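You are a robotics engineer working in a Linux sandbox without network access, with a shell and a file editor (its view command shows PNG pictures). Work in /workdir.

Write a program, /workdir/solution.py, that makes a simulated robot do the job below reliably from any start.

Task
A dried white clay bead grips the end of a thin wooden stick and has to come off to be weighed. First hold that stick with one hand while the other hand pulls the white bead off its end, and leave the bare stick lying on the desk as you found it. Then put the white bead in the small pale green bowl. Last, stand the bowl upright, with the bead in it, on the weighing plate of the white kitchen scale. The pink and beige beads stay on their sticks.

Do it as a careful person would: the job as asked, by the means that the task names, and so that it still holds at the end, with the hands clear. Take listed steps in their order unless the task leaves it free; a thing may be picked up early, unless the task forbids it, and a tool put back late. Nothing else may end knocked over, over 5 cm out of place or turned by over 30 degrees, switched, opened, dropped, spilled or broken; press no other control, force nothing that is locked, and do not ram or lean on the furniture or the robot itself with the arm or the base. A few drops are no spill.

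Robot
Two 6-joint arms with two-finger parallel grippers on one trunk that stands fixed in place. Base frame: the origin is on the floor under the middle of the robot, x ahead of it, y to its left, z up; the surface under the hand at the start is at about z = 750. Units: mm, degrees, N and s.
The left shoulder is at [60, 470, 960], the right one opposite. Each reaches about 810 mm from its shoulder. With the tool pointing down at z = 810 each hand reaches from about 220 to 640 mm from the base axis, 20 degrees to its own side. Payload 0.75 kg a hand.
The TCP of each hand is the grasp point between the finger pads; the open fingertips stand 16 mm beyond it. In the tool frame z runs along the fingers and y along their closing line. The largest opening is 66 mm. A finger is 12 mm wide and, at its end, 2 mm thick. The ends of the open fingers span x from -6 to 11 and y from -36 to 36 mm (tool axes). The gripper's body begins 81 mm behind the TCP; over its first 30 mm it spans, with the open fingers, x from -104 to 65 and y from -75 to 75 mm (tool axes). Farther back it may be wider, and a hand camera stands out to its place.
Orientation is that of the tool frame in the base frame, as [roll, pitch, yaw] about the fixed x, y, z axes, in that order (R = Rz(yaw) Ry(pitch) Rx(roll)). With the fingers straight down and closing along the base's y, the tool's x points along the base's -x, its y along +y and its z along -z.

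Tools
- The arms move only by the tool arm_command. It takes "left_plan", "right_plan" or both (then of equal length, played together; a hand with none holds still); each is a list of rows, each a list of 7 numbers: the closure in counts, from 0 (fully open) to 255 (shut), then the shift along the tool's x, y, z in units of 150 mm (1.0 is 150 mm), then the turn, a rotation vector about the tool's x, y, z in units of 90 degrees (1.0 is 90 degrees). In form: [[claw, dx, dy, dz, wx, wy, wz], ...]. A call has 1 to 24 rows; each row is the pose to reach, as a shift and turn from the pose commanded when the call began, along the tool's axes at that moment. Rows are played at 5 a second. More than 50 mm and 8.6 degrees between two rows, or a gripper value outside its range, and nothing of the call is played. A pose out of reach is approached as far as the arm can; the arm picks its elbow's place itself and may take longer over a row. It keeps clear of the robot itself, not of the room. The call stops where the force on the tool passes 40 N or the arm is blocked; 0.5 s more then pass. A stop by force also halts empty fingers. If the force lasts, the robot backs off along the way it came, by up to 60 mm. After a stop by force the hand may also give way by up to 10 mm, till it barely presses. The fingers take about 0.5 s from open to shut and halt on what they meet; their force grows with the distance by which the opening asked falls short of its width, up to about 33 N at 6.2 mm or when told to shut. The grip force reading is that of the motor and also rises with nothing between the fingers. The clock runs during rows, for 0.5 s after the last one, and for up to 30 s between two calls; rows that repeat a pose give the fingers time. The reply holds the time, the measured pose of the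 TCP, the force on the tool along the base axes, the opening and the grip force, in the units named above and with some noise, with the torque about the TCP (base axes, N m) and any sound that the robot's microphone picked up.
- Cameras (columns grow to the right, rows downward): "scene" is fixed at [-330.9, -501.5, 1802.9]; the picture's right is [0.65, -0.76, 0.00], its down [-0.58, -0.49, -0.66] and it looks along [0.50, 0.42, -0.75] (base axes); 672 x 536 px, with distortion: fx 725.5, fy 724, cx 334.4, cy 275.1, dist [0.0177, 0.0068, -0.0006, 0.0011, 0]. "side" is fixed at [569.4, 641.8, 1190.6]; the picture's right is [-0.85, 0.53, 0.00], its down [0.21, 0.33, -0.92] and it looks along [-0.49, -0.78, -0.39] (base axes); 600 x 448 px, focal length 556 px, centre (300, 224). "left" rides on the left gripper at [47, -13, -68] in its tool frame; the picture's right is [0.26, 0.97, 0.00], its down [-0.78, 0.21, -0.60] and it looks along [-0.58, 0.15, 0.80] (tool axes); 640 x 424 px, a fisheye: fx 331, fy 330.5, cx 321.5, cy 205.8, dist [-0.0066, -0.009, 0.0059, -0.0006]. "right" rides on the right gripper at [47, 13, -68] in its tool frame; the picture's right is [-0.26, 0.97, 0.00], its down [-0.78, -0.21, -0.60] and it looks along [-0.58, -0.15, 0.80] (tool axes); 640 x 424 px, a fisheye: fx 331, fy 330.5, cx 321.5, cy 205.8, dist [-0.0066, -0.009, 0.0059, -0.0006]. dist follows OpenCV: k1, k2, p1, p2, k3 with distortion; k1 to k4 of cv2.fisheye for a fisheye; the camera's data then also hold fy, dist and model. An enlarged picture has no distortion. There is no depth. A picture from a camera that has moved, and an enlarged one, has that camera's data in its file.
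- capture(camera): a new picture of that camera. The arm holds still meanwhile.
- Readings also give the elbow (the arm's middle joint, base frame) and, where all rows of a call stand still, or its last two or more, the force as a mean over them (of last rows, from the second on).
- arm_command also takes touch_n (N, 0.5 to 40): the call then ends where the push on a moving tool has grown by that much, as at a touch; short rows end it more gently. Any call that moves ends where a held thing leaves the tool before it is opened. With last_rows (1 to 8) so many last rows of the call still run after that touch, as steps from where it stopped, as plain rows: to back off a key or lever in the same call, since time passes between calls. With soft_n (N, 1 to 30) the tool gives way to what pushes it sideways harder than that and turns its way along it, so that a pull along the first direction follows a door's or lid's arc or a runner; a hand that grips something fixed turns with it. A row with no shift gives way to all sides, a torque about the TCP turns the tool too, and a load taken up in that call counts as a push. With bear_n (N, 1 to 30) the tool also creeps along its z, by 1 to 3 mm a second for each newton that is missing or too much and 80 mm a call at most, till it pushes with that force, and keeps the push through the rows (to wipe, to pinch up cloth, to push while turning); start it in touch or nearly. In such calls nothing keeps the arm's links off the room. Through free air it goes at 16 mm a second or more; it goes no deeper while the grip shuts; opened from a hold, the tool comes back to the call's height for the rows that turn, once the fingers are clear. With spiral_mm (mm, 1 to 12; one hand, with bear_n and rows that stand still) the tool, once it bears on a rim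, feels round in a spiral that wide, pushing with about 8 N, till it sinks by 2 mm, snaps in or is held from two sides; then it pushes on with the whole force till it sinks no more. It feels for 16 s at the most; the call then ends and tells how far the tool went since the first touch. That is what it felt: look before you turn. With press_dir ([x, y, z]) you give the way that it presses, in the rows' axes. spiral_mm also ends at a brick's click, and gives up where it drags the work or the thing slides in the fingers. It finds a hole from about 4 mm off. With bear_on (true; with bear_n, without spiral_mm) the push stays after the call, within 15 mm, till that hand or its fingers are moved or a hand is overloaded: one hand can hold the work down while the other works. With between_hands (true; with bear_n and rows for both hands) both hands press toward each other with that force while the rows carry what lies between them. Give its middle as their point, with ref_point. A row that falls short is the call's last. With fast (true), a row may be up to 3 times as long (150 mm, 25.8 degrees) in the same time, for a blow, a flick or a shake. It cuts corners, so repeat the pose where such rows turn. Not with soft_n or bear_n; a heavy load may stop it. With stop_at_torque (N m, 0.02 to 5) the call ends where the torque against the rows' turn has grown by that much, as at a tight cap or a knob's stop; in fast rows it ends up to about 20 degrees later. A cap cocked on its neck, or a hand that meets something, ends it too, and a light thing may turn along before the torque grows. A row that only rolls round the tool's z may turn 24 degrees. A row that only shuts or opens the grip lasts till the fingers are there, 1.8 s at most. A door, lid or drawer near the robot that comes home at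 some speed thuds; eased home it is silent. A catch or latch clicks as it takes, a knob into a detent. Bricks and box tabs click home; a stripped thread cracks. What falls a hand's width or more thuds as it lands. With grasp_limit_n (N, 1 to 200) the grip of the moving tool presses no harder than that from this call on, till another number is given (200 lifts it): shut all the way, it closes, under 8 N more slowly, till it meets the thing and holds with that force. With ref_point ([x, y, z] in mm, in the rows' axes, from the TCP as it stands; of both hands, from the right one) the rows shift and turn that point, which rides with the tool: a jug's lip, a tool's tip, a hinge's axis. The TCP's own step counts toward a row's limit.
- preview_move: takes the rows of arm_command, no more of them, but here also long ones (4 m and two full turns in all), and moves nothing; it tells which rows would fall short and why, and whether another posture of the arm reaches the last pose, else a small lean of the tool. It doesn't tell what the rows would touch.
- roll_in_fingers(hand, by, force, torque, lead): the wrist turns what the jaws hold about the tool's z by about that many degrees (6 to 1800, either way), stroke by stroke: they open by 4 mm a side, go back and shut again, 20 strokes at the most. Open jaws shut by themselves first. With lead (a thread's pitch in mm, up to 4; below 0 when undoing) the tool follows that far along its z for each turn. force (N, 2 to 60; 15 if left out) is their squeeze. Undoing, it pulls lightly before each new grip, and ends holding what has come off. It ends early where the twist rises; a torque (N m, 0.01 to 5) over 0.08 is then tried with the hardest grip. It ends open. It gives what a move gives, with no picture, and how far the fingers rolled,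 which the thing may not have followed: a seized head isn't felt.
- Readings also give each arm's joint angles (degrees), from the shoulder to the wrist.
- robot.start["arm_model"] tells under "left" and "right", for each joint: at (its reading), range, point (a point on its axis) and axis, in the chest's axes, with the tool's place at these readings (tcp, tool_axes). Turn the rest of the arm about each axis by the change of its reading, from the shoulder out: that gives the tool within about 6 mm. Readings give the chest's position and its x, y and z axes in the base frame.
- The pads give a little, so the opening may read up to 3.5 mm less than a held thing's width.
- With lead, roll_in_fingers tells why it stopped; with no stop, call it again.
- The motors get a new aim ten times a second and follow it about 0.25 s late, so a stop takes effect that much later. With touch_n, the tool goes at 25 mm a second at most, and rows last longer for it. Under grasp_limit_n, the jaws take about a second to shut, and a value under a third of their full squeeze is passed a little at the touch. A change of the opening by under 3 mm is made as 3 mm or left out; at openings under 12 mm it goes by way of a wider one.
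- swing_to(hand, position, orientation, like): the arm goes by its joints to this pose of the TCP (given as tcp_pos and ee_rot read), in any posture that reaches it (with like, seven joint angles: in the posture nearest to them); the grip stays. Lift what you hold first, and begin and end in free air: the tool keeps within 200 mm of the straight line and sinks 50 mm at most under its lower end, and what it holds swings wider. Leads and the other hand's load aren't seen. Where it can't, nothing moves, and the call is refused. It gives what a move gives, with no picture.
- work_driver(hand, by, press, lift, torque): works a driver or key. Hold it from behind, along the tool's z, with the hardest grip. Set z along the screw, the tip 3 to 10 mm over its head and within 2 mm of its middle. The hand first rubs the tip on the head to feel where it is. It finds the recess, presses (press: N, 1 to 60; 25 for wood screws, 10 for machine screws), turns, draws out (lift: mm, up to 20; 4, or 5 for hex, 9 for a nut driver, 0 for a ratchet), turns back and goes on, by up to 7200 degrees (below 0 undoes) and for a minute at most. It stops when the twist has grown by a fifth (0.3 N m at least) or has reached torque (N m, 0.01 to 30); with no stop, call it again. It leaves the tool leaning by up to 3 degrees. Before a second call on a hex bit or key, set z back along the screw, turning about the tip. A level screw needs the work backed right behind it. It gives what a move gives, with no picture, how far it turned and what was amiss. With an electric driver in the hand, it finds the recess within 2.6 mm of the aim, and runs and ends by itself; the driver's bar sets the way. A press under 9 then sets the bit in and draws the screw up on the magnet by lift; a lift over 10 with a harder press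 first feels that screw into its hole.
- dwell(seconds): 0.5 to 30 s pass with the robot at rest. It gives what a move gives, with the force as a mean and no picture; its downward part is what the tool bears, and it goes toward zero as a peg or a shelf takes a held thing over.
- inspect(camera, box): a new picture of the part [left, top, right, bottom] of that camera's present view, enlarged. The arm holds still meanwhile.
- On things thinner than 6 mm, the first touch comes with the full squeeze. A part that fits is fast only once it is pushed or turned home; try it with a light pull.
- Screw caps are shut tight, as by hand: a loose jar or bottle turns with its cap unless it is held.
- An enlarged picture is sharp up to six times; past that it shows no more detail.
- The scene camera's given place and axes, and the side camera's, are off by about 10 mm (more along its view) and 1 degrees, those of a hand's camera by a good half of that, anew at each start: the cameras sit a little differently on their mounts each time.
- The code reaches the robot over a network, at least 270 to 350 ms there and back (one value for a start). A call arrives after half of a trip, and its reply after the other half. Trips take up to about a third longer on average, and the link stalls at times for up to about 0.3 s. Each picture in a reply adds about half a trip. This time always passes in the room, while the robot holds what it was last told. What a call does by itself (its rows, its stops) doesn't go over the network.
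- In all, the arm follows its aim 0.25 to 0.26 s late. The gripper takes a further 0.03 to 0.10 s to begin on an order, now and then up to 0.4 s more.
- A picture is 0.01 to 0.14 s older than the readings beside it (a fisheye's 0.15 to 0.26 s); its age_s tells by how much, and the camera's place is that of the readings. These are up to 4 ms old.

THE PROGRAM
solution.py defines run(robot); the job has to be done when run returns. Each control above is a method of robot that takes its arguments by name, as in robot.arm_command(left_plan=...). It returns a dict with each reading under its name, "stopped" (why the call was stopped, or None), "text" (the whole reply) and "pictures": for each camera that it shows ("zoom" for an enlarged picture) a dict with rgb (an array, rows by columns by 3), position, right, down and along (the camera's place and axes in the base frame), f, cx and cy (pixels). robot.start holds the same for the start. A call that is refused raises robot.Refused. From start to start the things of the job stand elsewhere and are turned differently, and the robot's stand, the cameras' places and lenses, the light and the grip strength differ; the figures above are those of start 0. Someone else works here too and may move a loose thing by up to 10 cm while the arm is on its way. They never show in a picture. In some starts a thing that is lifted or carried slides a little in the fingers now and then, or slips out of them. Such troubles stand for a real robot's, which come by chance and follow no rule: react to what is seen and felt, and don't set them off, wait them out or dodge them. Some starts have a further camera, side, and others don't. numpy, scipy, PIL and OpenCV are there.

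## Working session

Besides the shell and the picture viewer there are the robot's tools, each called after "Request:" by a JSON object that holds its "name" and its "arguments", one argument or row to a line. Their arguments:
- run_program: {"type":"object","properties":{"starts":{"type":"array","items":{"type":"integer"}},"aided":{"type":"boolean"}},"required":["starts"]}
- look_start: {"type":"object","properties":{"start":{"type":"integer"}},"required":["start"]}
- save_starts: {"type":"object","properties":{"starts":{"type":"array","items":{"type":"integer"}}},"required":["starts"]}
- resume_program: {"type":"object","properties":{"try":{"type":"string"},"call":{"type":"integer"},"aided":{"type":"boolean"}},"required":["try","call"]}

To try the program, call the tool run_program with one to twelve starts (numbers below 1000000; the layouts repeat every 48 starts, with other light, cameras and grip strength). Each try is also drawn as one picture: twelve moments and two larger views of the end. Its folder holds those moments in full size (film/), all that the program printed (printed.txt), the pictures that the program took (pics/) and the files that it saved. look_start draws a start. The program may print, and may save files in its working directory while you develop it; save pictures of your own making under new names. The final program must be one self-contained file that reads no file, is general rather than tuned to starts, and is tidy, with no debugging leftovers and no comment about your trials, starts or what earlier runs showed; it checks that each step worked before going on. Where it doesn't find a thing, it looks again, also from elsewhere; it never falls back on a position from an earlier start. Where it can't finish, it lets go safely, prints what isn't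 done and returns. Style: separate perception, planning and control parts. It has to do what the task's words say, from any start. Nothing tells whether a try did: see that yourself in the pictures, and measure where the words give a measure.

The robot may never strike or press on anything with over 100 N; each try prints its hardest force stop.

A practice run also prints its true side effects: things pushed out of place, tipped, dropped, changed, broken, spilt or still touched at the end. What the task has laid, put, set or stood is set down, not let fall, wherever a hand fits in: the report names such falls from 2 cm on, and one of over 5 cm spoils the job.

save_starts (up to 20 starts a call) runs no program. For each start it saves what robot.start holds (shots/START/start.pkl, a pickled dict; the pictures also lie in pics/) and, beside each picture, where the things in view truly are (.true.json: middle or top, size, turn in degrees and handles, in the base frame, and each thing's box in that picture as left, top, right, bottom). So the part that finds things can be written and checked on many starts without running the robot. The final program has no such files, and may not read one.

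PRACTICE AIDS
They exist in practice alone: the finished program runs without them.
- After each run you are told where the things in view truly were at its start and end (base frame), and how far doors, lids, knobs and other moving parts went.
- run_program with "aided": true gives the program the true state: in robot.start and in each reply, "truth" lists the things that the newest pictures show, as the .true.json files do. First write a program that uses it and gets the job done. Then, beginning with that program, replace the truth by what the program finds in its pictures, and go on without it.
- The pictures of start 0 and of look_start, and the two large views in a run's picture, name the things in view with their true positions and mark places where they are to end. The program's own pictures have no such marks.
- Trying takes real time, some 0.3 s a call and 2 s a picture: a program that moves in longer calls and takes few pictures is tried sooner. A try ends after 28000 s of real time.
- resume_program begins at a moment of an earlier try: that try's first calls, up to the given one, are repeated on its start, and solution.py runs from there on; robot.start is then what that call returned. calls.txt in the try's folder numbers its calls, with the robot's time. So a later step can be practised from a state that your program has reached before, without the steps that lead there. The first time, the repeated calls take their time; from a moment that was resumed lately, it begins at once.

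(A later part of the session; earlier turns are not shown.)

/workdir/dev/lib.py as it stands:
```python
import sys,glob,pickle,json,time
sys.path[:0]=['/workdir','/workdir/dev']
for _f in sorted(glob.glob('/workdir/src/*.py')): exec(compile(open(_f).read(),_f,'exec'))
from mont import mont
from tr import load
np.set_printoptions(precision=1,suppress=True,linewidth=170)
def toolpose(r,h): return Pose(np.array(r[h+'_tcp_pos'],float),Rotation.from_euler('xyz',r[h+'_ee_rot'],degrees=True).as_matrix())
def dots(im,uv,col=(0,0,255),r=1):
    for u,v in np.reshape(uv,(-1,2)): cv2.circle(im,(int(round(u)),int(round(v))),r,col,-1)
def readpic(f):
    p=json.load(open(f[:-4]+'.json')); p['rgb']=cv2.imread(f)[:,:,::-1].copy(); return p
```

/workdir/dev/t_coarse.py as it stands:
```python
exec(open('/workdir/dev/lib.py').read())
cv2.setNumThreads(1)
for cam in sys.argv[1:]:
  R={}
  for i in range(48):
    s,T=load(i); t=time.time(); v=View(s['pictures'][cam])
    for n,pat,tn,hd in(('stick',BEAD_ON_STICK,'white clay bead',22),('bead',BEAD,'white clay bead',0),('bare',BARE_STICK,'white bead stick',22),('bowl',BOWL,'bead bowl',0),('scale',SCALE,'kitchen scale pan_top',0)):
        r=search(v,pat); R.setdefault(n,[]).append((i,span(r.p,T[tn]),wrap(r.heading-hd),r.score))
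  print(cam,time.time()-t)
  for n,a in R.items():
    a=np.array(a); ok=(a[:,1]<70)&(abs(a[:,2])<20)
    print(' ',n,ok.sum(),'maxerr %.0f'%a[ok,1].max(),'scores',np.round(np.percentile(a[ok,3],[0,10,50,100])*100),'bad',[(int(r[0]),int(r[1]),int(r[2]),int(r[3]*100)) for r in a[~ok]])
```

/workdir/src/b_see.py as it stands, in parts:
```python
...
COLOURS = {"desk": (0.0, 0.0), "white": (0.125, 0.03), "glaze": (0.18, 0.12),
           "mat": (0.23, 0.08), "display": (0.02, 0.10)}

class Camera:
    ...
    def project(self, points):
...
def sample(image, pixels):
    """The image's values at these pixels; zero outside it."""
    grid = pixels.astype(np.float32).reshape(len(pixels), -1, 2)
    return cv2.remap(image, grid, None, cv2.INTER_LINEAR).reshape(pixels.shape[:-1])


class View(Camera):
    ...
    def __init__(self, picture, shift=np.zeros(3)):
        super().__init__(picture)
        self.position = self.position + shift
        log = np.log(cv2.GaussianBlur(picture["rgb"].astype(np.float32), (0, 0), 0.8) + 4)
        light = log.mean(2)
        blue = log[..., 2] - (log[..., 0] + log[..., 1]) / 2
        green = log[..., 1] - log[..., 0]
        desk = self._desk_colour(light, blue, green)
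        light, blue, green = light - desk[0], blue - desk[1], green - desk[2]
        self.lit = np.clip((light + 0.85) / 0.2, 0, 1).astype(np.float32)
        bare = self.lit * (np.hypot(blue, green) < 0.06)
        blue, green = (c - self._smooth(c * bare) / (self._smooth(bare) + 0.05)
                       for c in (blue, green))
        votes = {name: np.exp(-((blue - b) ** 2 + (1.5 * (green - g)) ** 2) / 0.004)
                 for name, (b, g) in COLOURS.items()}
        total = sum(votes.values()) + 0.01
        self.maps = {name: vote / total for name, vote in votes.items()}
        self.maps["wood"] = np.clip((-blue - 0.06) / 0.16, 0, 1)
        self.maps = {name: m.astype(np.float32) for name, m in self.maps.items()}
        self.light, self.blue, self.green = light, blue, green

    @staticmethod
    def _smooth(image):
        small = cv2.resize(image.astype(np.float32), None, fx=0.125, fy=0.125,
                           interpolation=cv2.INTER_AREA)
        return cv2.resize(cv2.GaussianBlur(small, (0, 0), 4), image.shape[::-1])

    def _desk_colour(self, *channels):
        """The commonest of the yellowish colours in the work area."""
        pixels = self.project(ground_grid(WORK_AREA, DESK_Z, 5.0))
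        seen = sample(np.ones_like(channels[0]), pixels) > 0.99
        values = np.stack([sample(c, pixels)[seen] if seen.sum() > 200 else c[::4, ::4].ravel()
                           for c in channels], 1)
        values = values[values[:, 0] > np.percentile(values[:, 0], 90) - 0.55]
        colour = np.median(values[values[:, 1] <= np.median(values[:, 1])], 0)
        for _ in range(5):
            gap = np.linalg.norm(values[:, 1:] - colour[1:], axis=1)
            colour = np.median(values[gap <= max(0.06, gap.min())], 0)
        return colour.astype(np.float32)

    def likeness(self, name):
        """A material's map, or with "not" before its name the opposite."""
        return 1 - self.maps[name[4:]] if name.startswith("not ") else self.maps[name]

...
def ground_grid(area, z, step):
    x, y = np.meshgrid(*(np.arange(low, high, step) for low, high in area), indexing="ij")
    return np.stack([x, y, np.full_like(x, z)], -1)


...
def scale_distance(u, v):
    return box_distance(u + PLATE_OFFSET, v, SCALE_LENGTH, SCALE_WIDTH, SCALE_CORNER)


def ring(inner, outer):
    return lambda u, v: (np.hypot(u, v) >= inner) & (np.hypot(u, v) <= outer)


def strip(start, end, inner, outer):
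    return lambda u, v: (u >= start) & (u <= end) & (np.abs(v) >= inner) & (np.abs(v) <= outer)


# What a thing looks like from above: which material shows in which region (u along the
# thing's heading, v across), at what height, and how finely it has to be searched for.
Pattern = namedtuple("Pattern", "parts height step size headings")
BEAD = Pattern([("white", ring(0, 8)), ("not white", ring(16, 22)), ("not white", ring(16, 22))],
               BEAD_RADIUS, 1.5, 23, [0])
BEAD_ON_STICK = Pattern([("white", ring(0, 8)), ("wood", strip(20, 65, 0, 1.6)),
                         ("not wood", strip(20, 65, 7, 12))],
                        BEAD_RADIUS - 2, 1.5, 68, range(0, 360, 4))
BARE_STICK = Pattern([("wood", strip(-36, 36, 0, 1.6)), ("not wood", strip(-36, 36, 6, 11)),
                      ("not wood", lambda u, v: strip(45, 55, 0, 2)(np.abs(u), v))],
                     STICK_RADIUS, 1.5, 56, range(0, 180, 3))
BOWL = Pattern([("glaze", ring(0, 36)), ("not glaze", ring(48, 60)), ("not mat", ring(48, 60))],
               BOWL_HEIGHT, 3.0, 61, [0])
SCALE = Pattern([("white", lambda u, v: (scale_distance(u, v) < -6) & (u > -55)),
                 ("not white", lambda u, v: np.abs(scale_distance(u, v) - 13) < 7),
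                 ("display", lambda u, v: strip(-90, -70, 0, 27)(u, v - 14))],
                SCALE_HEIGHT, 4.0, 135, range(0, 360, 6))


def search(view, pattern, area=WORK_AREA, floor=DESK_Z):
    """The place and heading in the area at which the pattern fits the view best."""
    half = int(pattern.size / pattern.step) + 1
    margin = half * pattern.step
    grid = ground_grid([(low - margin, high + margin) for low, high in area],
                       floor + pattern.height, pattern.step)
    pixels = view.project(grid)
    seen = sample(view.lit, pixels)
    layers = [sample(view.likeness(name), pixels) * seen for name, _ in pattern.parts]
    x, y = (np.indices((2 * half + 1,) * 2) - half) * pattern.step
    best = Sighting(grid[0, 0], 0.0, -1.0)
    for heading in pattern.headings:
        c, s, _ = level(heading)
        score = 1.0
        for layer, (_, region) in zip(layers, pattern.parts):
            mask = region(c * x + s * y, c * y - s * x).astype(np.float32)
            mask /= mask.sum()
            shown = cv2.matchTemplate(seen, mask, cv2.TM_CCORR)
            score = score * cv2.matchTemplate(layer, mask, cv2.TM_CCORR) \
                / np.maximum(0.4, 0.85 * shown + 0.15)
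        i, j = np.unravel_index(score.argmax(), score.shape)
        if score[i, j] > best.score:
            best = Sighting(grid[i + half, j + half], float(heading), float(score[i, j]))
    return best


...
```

View /tmp/m.png

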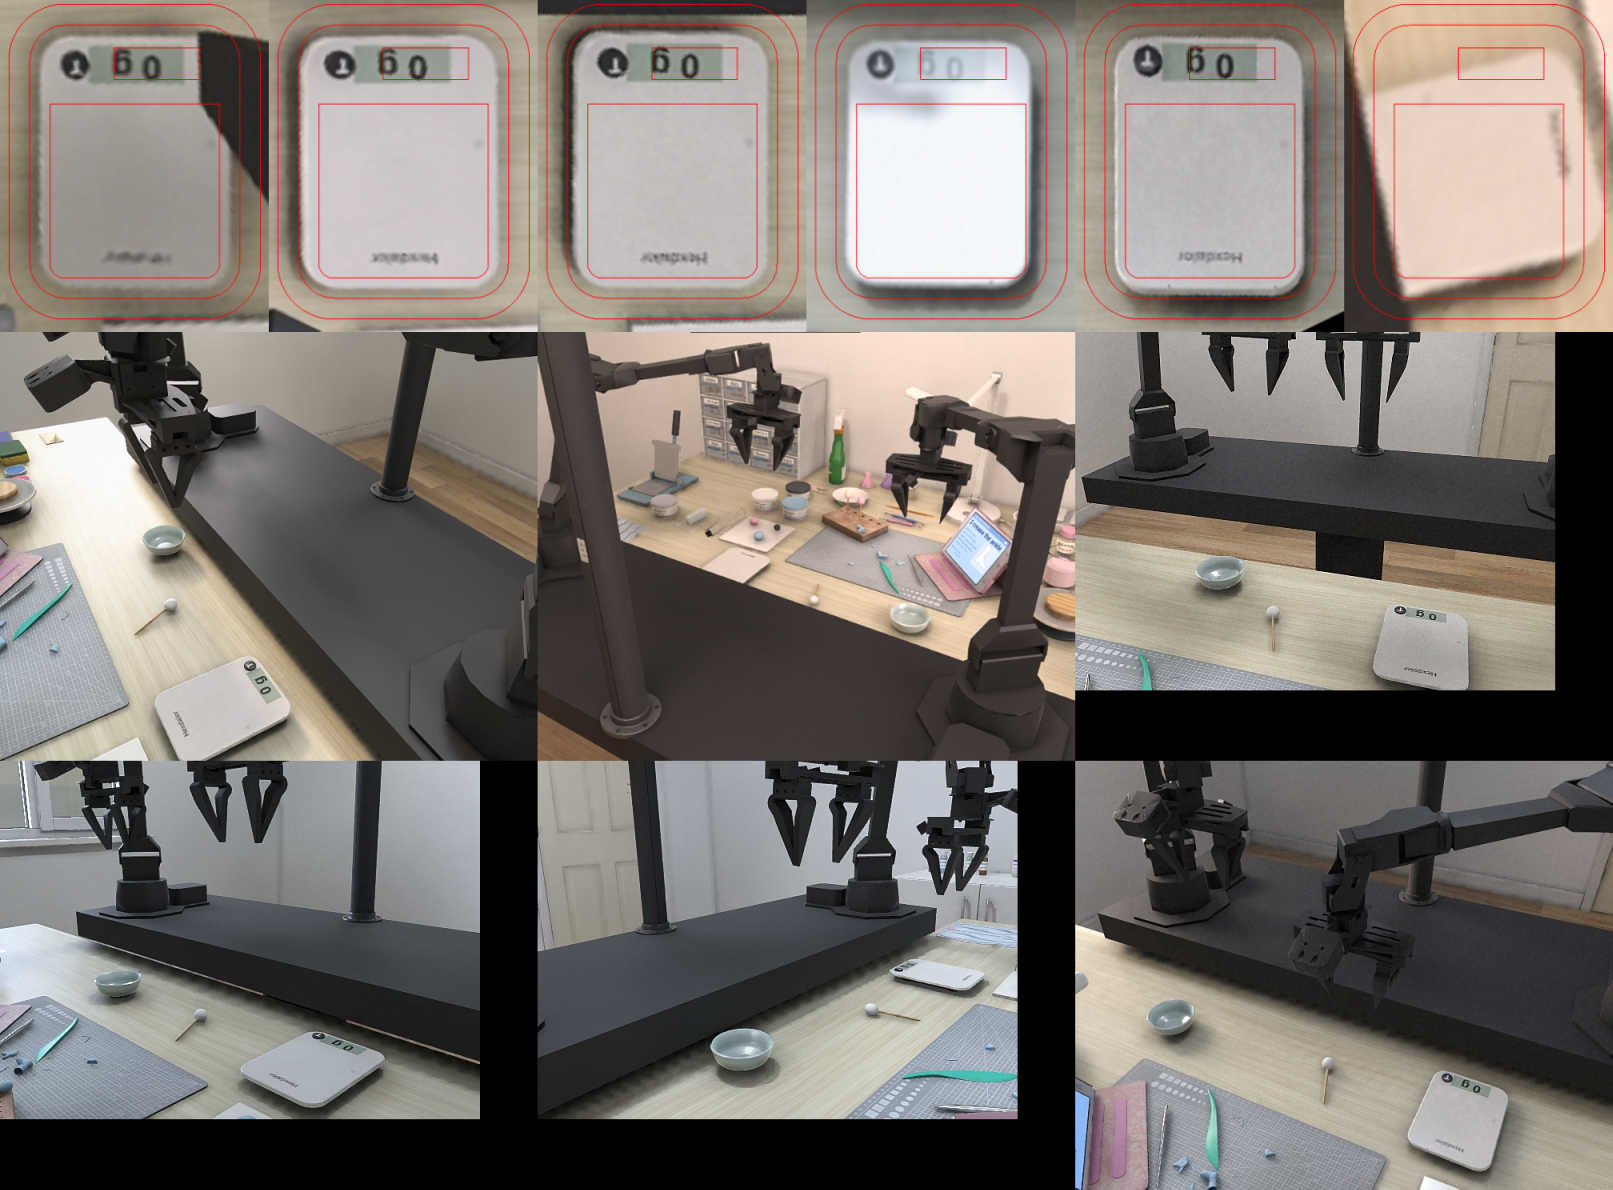

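```bash
cd /workdir; python3 - <<'E'
p='src/b_see.py'; s=open(p).read()
s=s.replace('''"mat": (0.23, 0.08), "display": (0.02, 0.10)}''','''"mat": (0.23, 0.08)}
DISPLAY_COLOUR = (0.11, 0.105)''')
a=s.index('        desk = self._desk_colour('); b=s.index('    @staticmethod\n    def _smooth')
s=s[:a]+'''        desk = self._desk_colour(light, blue, green)
        light, blue, green = light - desk[0], blue - desk[1], green - desk[2]
        bare = (light > -0.7) & (np.hypot(blue, green) < 0.06)
        weight = self._smooth(bare) + 0.05
        light, blue, green = (c - self._smooth(c * bare) / weight for c in (light, blue, green))

        def closeness(colour):
            return np.exp(-((blue - colour[0]) ** 2 + (1.5 * (green - colour[1])) ** 2) / 0.004)

        votes = {name: closeness(colour) for name, colour in COLOURS.items()}
        total = sum(votes.values()) + 0.01
        self.maps = {name: vote / total for name, vote in votes.items()}
        self.maps["display"] = closeness(DISPLAY_COLOUR)
        self.maps["wood"] = np.clip((-blue - 0.06) / 0.16, 0, 1)
        self.lit = np.clip((light + 0.9) / 0.2, 0, 1)

'''+s[b:]
a=s.index('        """The commonest of the yellowish'); b=s.index('    def likeness')
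s=s[:a]+'''        """The common colour of the work area that is not another common one's white or mat."""
        pixels = self.project(ground_grid(WORK_AREA, DESK_Z, 5.0))
        seen = sample(np.ones_like(channels[0]), pixels) > 0.99
        values = np.stack([sample(c, pixels)[seen] if seen.sum() > 200 else c[::4, ::4].ravel()
                           for c in channels], 1)
        values = values[values[:, 0] > np.percentile(values[:, 0], 90) - 0.55]
        edges = np.arange(-0.805, 0.81, 0.01)
        counts = cv2.GaussianBlur(np.histogram2d(*values[:, 1:].T, edges)[0], (0, 0), 2)
        merit = counts.copy()
        for name in ("white", "glaze", "mat"):
            offset = np.round(np.array(COLOURS[name]) * 100).astype(int)
            merit -= 6 * np.roll(counts, offset, (0, 1))
        colour = np.r_[0, edges[list(np.unravel_index(merit.argmax(), merit.shape))]]
        for _ in range(4):
            gap = np.linalg.norm(values[:, 1:] - colour[1:], axis=1)
            colour = np.median(values[gap <= max(0.05, gap.min())], 0)
        return colour.astype(np.float32)

'''+s[b:]
a=s.index('# What a thing looks like from above'); b=s.index('def search(')
s=s[:a]+'''# What a thing looks like from above: which material shows in which region (u along the
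# thing's heading, v across) and how much that counts; then the height at which it is
# seen, the grid step, the pattern's radius and the headings to try.
Pattern = namedtuple("Pattern", "parts height step size headings")
BEAD = Pattern([("white", ring(0, 8), 1), ("not white", ring(16, 22), 1),
                ("not white", ring(17, 28), 1), ("not mat", ring(16, 22), 0.5)],
               BEAD_RADIUS, 1.5, 29, [0])
BEAD_ON_STICK = Pattern([("white", ring(0, 8), 1), ("not white", ring(16, 22), 1),
                         ("wood", strip(20, 65, 0, 1.6), 0.8), ("desk", strip(0, 65, 16, 22), 0.7),
                         ("not wood", strip(20, 65, 7, 12), 1)],
                        BEAD_RADIUS - 2, 1.5, 69, range(0, 360, 4))
BARE_STICK = Pattern([("wood", strip(-36, 36, 0, 1.6), 1), ("desk", strip(-36, 36, 7, 13), 1),
                      ("not wood", lambda u, v: strip(45, 55, 0, 2)(np.abs(u), v), 1)],
                     STICK_RADIUS, 1.5, 56, range(0, 180, 3))
BOWL = Pattern([("glaze", ring(0, 36), 1), ("not glaze", ring(48, 60), 1),
                ("not mat", ring(48, 60), 0.7)], BOWL_HEIGHT, 3.0, 61, [0])
SCALE = Pattern([("white", lambda u, v: (scale_distance(u, v) < -6) & (u > -60), 1),
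                 ("white", lambda u, v: (np.abs(scale_distance(u, v) + 9) < 5) & (u > -60), 1),
                 ("not white", lambda u, v: np.abs(scale_distance(u, v) - 13) < 7, 1),
                 ("desk", lambda u, v: np.abs(scale_distance(u, v) - 13) < 7, 0.6),
                 ("display", lambda u, v: strip(-90, -70, 0, 30)(u, v - 4), 0.7)],
                SCALE_HEIGHT, 4.0, 135, range(0, 360, 6))


'''+s[b:]
s=s.replace("for name, _ in pattern.parts]","for name, _, _ in pattern.parts]")
s=s.replace("for layer, (_, region) in zip","for layer, (_, region, weight) in zip")
s=s.replace('''            score = score * cv2.matchTemplate(layer, mask, cv2.TM_CCORR) \\
                / np.maximum(0.4, 0.85 * shown + 0.15)
''','''            met = cv2.matchTemplate(layer, mask, cv2.TM_CCORR) / np.maximum(0.4, 0.85 * shown + 0.15)
            score = score * (1 - weight + weight * met)
''')
open(p,'w').write(s)
E
(python3 dev/t_coarse.py scene > /tmp/o1 & python3 dev/t_coarse.py side > /tmp/o2; wait); cat /tmp/o1 /tmp/o2
```

```text
scene 3.106767416000366
  stick 48 maxerr 56 scores [33. 41. 55. 74.] bad []
  bead 48 maxerr 53 scores [70. 82. 91. 93.] bad []
  bare 47 maxerr 50 scores [23. 30. 47. 73.] bad [(45, 497, -13, 22)]
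  bowl 48 maxerr 44 scores [61. 66. 76. 85.] bad []
  scale 48 maxerr 64 scores [14. 31. 76. 85.] bad []
side 3.0460598468780518
  stick 46 maxerr 61 scores [17. 33. 49. 67.] bad [(9, 261, 66, 10), (23, 8, 22, 29)]
  bead 46 maxerr 68 scores [63. 67. 76. 92.] bad [(9, 254, 0, 40), (33, 448, 0, 67)]
  bare 46 maxerr 62 scores [14. 27. 48. 78.] bad [(9, 429, 71, 3), (44, 445, 71, 18)]
  bowl 47 maxerr 55 scores [50. 59. 74. 82.] bad [(9, 349, 0, 50)]
  scale 44 maxerr 47 scores [23. 50. 66. 76.] bad [(9, 502, -90, 1), (31, 10, 90, 22), (34, 18, 90, 17), (38, 87, 0, 35)]
```

```bash
cd /workdir; ls; ls src dev runs; cat src/a_head.py
```

```text
dev
mont.py
pics
runs
shots
solution.py
src
start0
summ.py
dev:
exp_base.py
lib.py
show.py
t_coarse.py
tr.py

runs:
004_start0
005_start0
005_start1
006_start12
006_start15
006_start2
006_start39
006_start7
006_start9

src:
a_head.py
b_see.py
"""Pull the white bead off its stick, put it in the bowl, stand the bowl on the scale.

The file has four parts: perception (pictures to places), planning (places to poses),
control (poses to arm commands) and the job itself. Units: mm, degrees, N; base frame.
"""
from collections import namedtuple

import cv2
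import numpy as np
from scipy.optimize import least_squares
from scipy.spatial.transform import Rotation

# The things of the job.
DESK_Z = 750.0
BEAD_RADIUS, BEAD_HALF_LENGTH = 10.5, 11.5
STICK_RADIUS, STICK_LENGTH = 2.0, 79.0
BOWL_RADIUS, BOWL_HEIGHT, BOWL_FLOOR = 41.5, 33.0, 7.0
BOWL_WALL, BOWL_FLARE = 3.0, 18.0
SCALE_LENGTH, SCALE_WIDTH, SCALE_HEIGHT, SCALE_CORNER = 160.0, 120.0, 18.0, 16.0
PLATE_OFFSET = 18.0

# The robot.
FULL_OPENING = 66.0
TIP_X, TIP_Z = 3.3, 16.0
PLATFORM_FRONT, PLATFORM_TOP = 178.0, 835.0
WORK_AREA = ((170.0, 600.0), (-480.0, 480.0))

UP = np.array([0.0, 0.0, 1.0])
Pose = namedtuple("Pose", "p R")
Sighting = namedtuple("Sighting", "p heading score")


def unit(v):
    return v / np.linalg.norm(v, axis=-1, keepdims=True)


def level(angle):
    """The horizontal unit vector(s) at this azimuth."""
    a = np.radians(angle)
    return np.stack([np.cos(a), np.sin(a), np.zeros_like(a)], -1)


def azimuth(v):
    return float(np.degrees(np.arctan2(v[1], v[0])))


def wrap(angle):
    return (angle + 180.0) % 360.0 - 180.0


def turn(vector):
    return Rotation.from_rotvec(vector, degrees=True).as_matrix()


def turn_vector(R):
    return Rotation.from_matrix(R).as_rotvec(degrees=True)


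def span(a, b):
    """Horizontal distance."""
    return float(np.hypot(a[0] - b[0], a[1] - b[1]))


def at_height(p, z):
    return np.array([p[0], p[1], z], float)
```

```bash
cd /workdir; cat src/b_see.py
```

```text
# ======================================================================================
# Perception
# ======================================================================================

# Colours as (blueness, greenness): log ratios of the channels, less those of the desk.
COLOURS = {"desk": (0.0, 0.0), "white": (0.125, 0.03), "glaze": (0.18, 0.12),
           "mat": (0.23, 0.08)}
DISPLAY_COLOUR = (0.11, 0.105)


class Camera:
    """The geometry of one picture."""

    def __init__(self, picture):
        self.position = np.array(picture["position"], float)
        axes = np.array([picture["right"], picture["down"], picture["along"]], float).T
        self.axes = Rotation.from_matrix(axes).as_matrix()
        self.focal = np.array([picture["f"], picture.get("fy", picture["f"])], float)
        self.centre = np.array([picture["cx"], picture["cy"]], float)
        self.fisheye = picture.get("model") == "fisheye"
        self.dist = np.zeros(5)
        given = np.array(picture.get("dist", []), float)[:5]
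        self.dist[:len(given)] = given

    def project(self, points):
        x, y, z = np.moveaxis((points - self.position) @ self.axes, -1, 0)
        k = self.dist
        if self.fisheye:
            r = np.hypot(x, y) + 1e-9
            angle = np.minimum(np.arctan2(r, z), 1.5)
            gain = angle * np.polyval([k[3], k[2], k[1], k[0], 1.0], angle ** 2) / r
            x, y = x * gain, y * gain
        else:
            x, y = np.clip([x, y] / np.maximum(z, 1e-3), -1.2, 1.2)
            r2 = x * x + y * y
            gain = np.polyval([k[4], k[1], k[0], 1.0], r2)
            x, y = (x * gain + 2 * k[2] * x * y + k[3] * (r2 + 2 * x * x),
                    y * gain + 2 * k[3] * x * y + k[2] * (r2 + 2 * y * y))
        return np.stack([x, y], -1) * self.focal + self.centre


def sample(image, pixels):
    """The image's values at these pixels; zero outside it."""
    grid = pixels.astype(np.float32).reshape(len(pixels), -1, 2)
    return cv2.remap(image, grid, None, cv2.INTER_LINEAR).reshape(pixels.shape[:-1])


class View(Camera):
    """A picture, with each pixel's likeness (0 to 1) to the materials of the job."""

    def __init__(self, picture, shift=np.zeros(3)):
        super().__init__(picture)
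        self.position = self.position + shift
        log = np.log(cv2.GaussianBlur(picture["rgb"].astype(np.float32), (0, 0), 0.8) + 4)
        light = log.mean(2)
        blue = log[..., 2] - (log[..., 0] + log[..., 1]) / 2
        green = log[..., 1] - log[..., 0]
        desk = self._desk_colour(light, blue, green)
        light, blue, green = light - desk[0], blue - desk[1], green - desk[2]
        bare = (light > -0.7) & (np.hypot(blue, green) < 0.06)
        weight = self._smooth(bare) + 0.05
        light, blue, green = (c - self._smooth(c * bare) / weight for c in (light, blue, green))

        def closeness(colour):
            return np.exp(-((blue - colour[0]) ** 2 + (1.5 * (green - colour[1])) ** 2) / 0.004)

        votes = {name: closeness(colour) for name, colour in COLOURS.items()}
        total = sum(votes.values()) + 0.01
        self.maps = {name: vote / total for name, vote in votes.items()}
        self.maps["display"] = closeness(DISPLAY_COLOUR)
        self.maps["wood"] = np.clip((-blue - 0.06) / 0.16, 0, 1)
        self.lit = np.clip((light + 0.9) / 0.2, 0, 1)

    @staticmethod
    def _smooth(image):
        small = cv2.resize(image.astype(np.float32), None, fx=0.125, fy=0.125,
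                           interpolation=cv2.INTER_AREA)
        return cv2.resize(cv2.GaussianBlur(small, (0, 0), 4), image.shape[::-1])

    def _desk_colour(self, *channels):
        """The common colour of the work area that is not another common one's white or mat."""
        pixels = self.project(ground_grid(WORK_AREA, DESK_Z, 5.0))
        seen = sample(np.ones_like(channels[0]), pixels) > 0.99
        values = np.stack([sample(c, pixels)[seen] if seen.sum() > 200 else c[::4, ::4].ravel()
                           for c in channels], 1)
        values = values[values[:, 0] > np.percentile(values[:, 0], 90) - 0.55]
        edges = np.arange(-0.805, 0.81, 0.01)
        counts = cv2.GaussianBlur(np.histogram2d(*values[:, 1:].T, edges)[0], (0, 0), 2)
        merit = counts.copy()
        for name in ("white", "glaze", "mat"):
            offset = np.round(np.array(COLOURS[name]) * 100).astype(int)
            merit -= 6 * np.roll(counts, offset, (0, 1))
        colour = np.r_[0, edges[list(np.unravel_index(merit.argmax(), merit.shape))]]
        for _ in range(4):
            gap = np.linalg.norm(values[:, 1:] - colour[1:], axis=1)
            colour = np.median(values[gap <= max(0.05, gap.min())], 0)
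        return colour.astype(np.float32)

    def likeness(self, name):
        """A material's map, or with "not" before its name the opposite."""
        return 1 - self.maps[name[4:]] if name.startswith("not ") else self.maps[name]

    def share(self, name, points):
        """How much of the material shows at these points, and what part of them is seen."""
        pixels = self.project(points)
        seen = sample(self.lit, pixels)
        return float((sample(self.likeness(name), pixels) * seen).sum() / (seen.sum() + 1e-6)), \
            float(seen.mean())


def ground_grid(area, z, step):
    x, y = np.meshgrid(*(np.arange(low, high, step) for low, high in area), indexing="ij")
    return np.stack([x, y, np.full_like(x, z)], -1)


def around(point, radius):
    return tuple((c - radius, c + radius) for c in point[:2])


def box_distance(u, v, length, width, corner):
    """Signed distance from a rectangle with rounded corners."""
    a, b = np.abs(u) - length / 2 + corner, np.abs(v) - width / 2 + corner
    return np.hypot(np.maximum(a, 0), np.maximum(b, 0)) + np.minimum(np.maximum(a, b), 0) - corner


def scale_distance(u, v):
    return box_distance(u + PLATE_OFFSET, v, SCALE_LENGTH, SCALE_WIDTH, SCALE_CORNER)


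def ring(inner, outer):
    return lambda u, v: (np.hypot(u, v) >= inner) & (np.hypot(u, v) <= outer)


def strip(start, end, inner, outer):
    return lambda u, v: (u >= start) & (u <= end) & (np.abs(v) >= inner) & (np.abs(v) <= outer)


# What a thing looks like from above: which material shows in which region (u along the
# thing's heading, v across) and how much that counts; then the height at which it is
# seen, the grid step, the pattern's radius and the headings to try.
Pattern = namedtuple("Pattern", "parts height step size headings")
BEAD = Pattern([("white", ring(0, 8), 1), ("not white", ring(16, 22), 1),
                ("not white", ring(17, 28), 1), ("not mat", ring(16, 22), 0.5)],
               BEAD_RADIUS, 1.5, 29, [0])
BEAD_ON_STICK = Pattern([("white", ring(0, 8), 1), ("not white", ring(16, 22), 1),
                         ("wood", strip(20, 65, 0, 1.6), 0.8), ("desk", strip(0, 65, 16, 22), 0.7),
                         ("not wood", strip(20, 65, 7, 12), 1)],
                        BEAD_RADIUS - 2, 1.5, 69, range(0, 360, 4))
BARE_STICK = Pattern([("wood", strip(-36, 36, 0, 1.6), 1), ("desk", strip(-36, 36, 7, 13), 1),
                      ("not wood", lambda u, v: strip(45, 55, 0, 2)(np.abs(u), v), 1)],
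                     STICK_RADIUS, 1.5, 56, range(0, 180, 3))
BOWL = Pattern([("glaze", ring(0, 36), 1), ("not glaze", ring(48, 60), 1),
                ("not mat", ring(48, 60), 0.7)], BOWL_HEIGHT, 3.0, 61, [0])
SCALE = Pattern([("white", lambda u, v: (scale_distance(u, v) < -6) & (u > -60), 1),
                 ("white", lambda u, v: (np.abs(scale_distance(u, v) + 9) < 5) & (u > -60), 1),
                 ("not white", lambda u, v: np.abs(scale_distance(u, v) - 13) < 7, 1),
                 ("desk", lambda u, v: np.abs(scale_distance(u, v) - 13) < 7, 0.6),
                 ("display", lambda u, v: strip(-90, -70, 0, 30)(u, v - 4), 0.7)],
                SCALE_HEIGHT, 4.0, 135, range(0, 360, 6))


def search(view, pattern, area=WORK_AREA, floor=DESK_Z):
    """The place and heading in the area at which the pattern fits the view best."""
    half = int(pattern.size / pattern.step) + 1
    margin = half * pattern.step
    grid = ground_grid([(low - margin, high + margin) for low, high in area],
                       floor + pattern.height, pattern.step)
    pixels = view.project(grid)
    seen = sample(view.lit, pixels)
    layers = [sample(view.likeness(name), pixels) * seen for name, _, _ in pattern.parts]
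    x, y = (np.indices((2 * half + 1,) * 2) - half) * pattern.step
    best = Sighting(grid[0, 0], 0.0, -1.0)
    for heading in pattern.headings:
        c, s, _ = level(heading)
        score = 1.0
        for layer, (_, region, weight) in zip(layers, pattern.parts):
            mask = region(c * x + s * y, c * y - s * x).astype(np.float32)
            mask /= mask.sum()
            shown = cv2.matchTemplate(seen, mask, cv2.TM_CCORR)
            met = cv2.matchTemplate(layer, mask, cv2.TM_CCORR) / np.maximum(0.4, 0.85 * shown + 0.15)
            score = score * (1 - weight + weight * met)
        i, j = np.unravel_index(score.argmax(), score.shape)
        if score[i, j] > best.score:
            best = Sighting(grid[i + half, j + half], float(heading), float(score[i, j]))
    return best


def trace_edges(inside, valid, pixels, normals, reach):
    """Along each outward normal: how far off the map falls most steeply, and if clearly."""
    width = 3
    steps = np.arange(-reach - width, reach + width + 1.0)
    lines = pixels[:, None] + steps[:, None] * normals[:, None]
    kernel = np.float32([[1] * width + [0] + [-1] * width]) / width
    fall = cv2.filter2D(sample(inside, lines), -1, kernel)
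    fall *= cv2.erode(sample(valid, lines), np.ones((1, 2 * width + 1))) > 0.5
    fall, steps = fall[:, width:-width], steps[width:-width]
    peak = (fall * (1 - 0.3 * np.abs(steps) / reach)).argmax(1)
    weight = np.maximum(fall, 0) ** 2 * (np.abs(steps - steps[peak][:, None]) <= 2) + 1e-9
    return weight @ steps / weight.sum(1), fall[np.arange(len(peak)), peak] > 0.4


def fit_outline(camera, inside, valid, outline, guess, spread, reaches):
    """Adjust a model till its outline lies on the edges of a map.

    outline(parameters) gives points of the outline, points a little further along it and
    points a little outside it. Returns the parameters and the part of the outline that
    was confirmed.
    """
    guess = np.array(guess, float)
    parameters, confirmed = guess, 0.0
    for reach in reaches:
        pixels, ahead, outside = (camera.project(p) for p in outline(parameters))
        normals = unit(ahead - pixels)[:, ::-1] * [1, -1]
        normals *= np.sign(((outside - pixels) * normals).sum(1))[:, None]
        offsets, clear = trace_edges(inside, valid, pixels, normals, reach)
        if clear.sum() < 6:
            return parameters, 0.0
        edges = pixels + offsets[:, None] * normals

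        def misses(x):
            return ((camera.project(outline(x)[0]) - edges) * normals).sum(1)[clear]

        parameters = least_squares(lambda x: np.r_[misses(x), (x - guess) / spread], parameters,
                                   loss="cauchy", f_scale=max(1.0, reach / 5)).x
        confirmed = float((np.abs(misses(parameters)) < 2).sum() / len(clear))
    return parameters, confirmed


def circle(centre, normal, radius, count=72):
    a = unit(np.cross(normal, [0.6, 0.8, 0.0] if abs(normal[2]) > 0.5 else UP))
    c, s, _ = level(np.linspace(0, 360, count, endpoint=False)).T
    out = np.outer(c, a) + np.outer(s, np.cross(normal, a))
    points = centre + radius * out
    return points, points + 0.01 * radius * np.cross(normal, out), points + 0.05 * radius * out


def pixels_across(view, point, size):
    return max(4, int(size * view.focal[0] / np.linalg.norm(point - view.position)))


def measure_bead(view, guess, axis=None):
    """The bead's centre from its outline; its apparent size gives the distance."""
    if axis is None:
        shape = np.eye(3) * (2 * BEAD_RADIUS + BEAD_HALF_LENGTH) / 3
    else:
        shape = np.eye(3) * BEAD_RADIUS + np.outer(axis, axis) * (BEAD_HALF_LENGTH - BEAD_RADIUS)

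    def outline(centre):
        eye = np.linalg.solve(shape, view.position - centre)
        far = eye @ eye
        return [centre + p @ shape for p in circle(eye / far, unit(eye), np.sqrt(1 - 1 / far))]

    reach = pixels_across(view, guess, 5)
    centre, confirmed = fit_outline(view, view.maps["white"], view.lit, outline, guess, 15.0,
                                    [reach, reach, 4, 3])
    return Sighting(centre, 0.0, confirmed)


def stick_axis(heading, with_bead):
    """The direction of a stick on the desk, from its blunt end to its point."""
    return unit(level(heading) - UP * with_bead * (BEAD_RADIUS - STICK_RADIUS) / STICK_LENGTH)


def measure_stick(view, sighting, with_bead):
    """Centre the sighted line on the wood."""
    reach = np.arange(18, 66, 2.0) if with_bead else np.arange(-32, 33, 2.0)
    across = np.arange(-6, 6.1, 0.25)
    side = level(sighting.heading + 90)
    line = sighting.p + np.outer(reach, stick_axis(sighting.heading, with_bead))
    pixels = view.project(line[:, None] + across[:, None] * side)
    seen = sample(view.lit, pixels)
    wood = sample(view.maps["wood"], pixels) * seen
    offsets = wood ** 2 @ across / ((wood ** 2).sum(1) + 1e-6)
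    near = np.abs(across - offsets[:, None]) < 3
    good = (wood.max(1) > 0.5) & ((near * (1 - seen)).max(1) < 0.5)
    if good.sum() < 6:
        return sighting._replace(score=0.0)
    slope, shift = np.polyfit(reach[good], offsets[good], 1)
    return Sighting(sighting.p + shift * side, sighting.heading + np.degrees(np.arctan(slope)),
                    sighting.score)


def measure_bowl(view, guess):
    """The centre of the bowl's rim, and the rim's normal."""
    def outline(x):
        return circle(x[:3], unit(np.array([x[3], x[4], 1.0])), BOWL_RADIUS, 90)

    reach = pixels_across(view, guess, 10)
    glaze = view.maps["glaze"] + 0.6 * view.maps["mat"] + 0.4 * view.maps["white"]
    x, confirmed = fit_outline(view, glaze, view.lit, outline, np.r_[guess, 0, 0],
                               np.array([15, 15, 10, 0.04, 0.04]), [reach, reach // 2 + 2, 5, 3])
    return Sighting(x[:3], 0.0, confirmed), unit(np.array([x[3], x[4], 1.0]))


def measure_scale(view, sighting):
    """The middle of the weighing plate, from the scale's outline."""
    out = level(np.linspace(0, 360, 120, endpoint=False))
    radii = np.arange(40, 110, 0.1)
    gaps = box_distance(out[:, :1] * radii, out[:, 1:2] * radii,
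                        SCALE_LENGTH, SCALE_WIDTH, SCALE_CORNER)
    rim = out * radii[np.abs(gaps).argmin(1)][:, None] - [PLATE_OFFSET, 0, 0]

    def outline(x):
        R = turn([x[4], x[5], 0]) @ turn(x[3] * UP)
        along = np.roll(rim, -1, 0) - np.roll(rim, 1, 0)
        return [x[:3] + p @ R.T for p in (rim, rim + 0.1 * along, rim + out)]

    reach = pixels_across(view, sighting.p, 12)
    x, confirmed = fit_outline(view, view.maps["white"], view.lit, outline,
                               np.r_[sighting.p, sighting.heading, 0, 0],
                               np.array([15, 15, 8, 6, 2.5, 2.5]), [reach, reach // 2 + 2, 5, 3])
    return Sighting(x[:3], x[3], confirmed)


def finger_outline(opening):
    """Points along both fingertips' silhouettes, in the tool frame, as for fit_outline."""
    corners = np.array([[12.4, 10.8, -4.0], [8.3, 2.3, TIP_Z], [8.3, 0.0, TIP_Z],
                        [-1.4, 0.0, TIP_Z], [-8.4, 1.8, -4.0]])
    middle = np.array([3.0, 3.0, 0.0])
    points, ahead = [], []
    for a, b in ((0, 1), (2, 3), (3, 4)):
        for t in np.linspace(0.1, 0.9, 10):
            points.append(corners[a] + t * (corners[b] - corners[a]))
            ahead.append(points[-1] + 0.05 * (corners[b] - corners[a]))
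    points = np.array(points)
    return [np.vstack([(p + [0, opening / 2, 0]) * [1, side, 1] for side in (-1, 1)])
            for p in (points, np.array(ahead), points + 0.8 * unit(points - middle))]


def locate_camera(picture, tool, opening):
    """How far a hand's camera sits from its stated place (tool axes), judged by the fingers."""
    camera = Camera(picture)
    grey = cv2.GaussianBlur(picture["rgb"].astype(np.float32).mean(2), (0, 0), 0.8)
    dark = np.clip(1.6 - 2.0 * grey / np.percentile(grey, 85), 0, 1).astype(np.float32)
    model = finger_outline(opening)

    def outline(shift):
        return [tool.p + (p - shift) @ tool.R.T for p in model]

    shifts = (np.indices((25,) * 3).reshape(3, -1, 1).transpose(1, 2, 0) - 12) * 1.5
    points, _, outside = outline(shifts)
    contrast = (sample(dark, camera.project(points - 2 * (outside - points)))
                - sample(dark, camera.project(points + 2 * (outside - points)))).mean(1)
    return fit_outline(camera, dark, np.ones_like(dark), outline, shifts[contrast.argmax(), 0],
                       5.0, [8, 4, 3])
```

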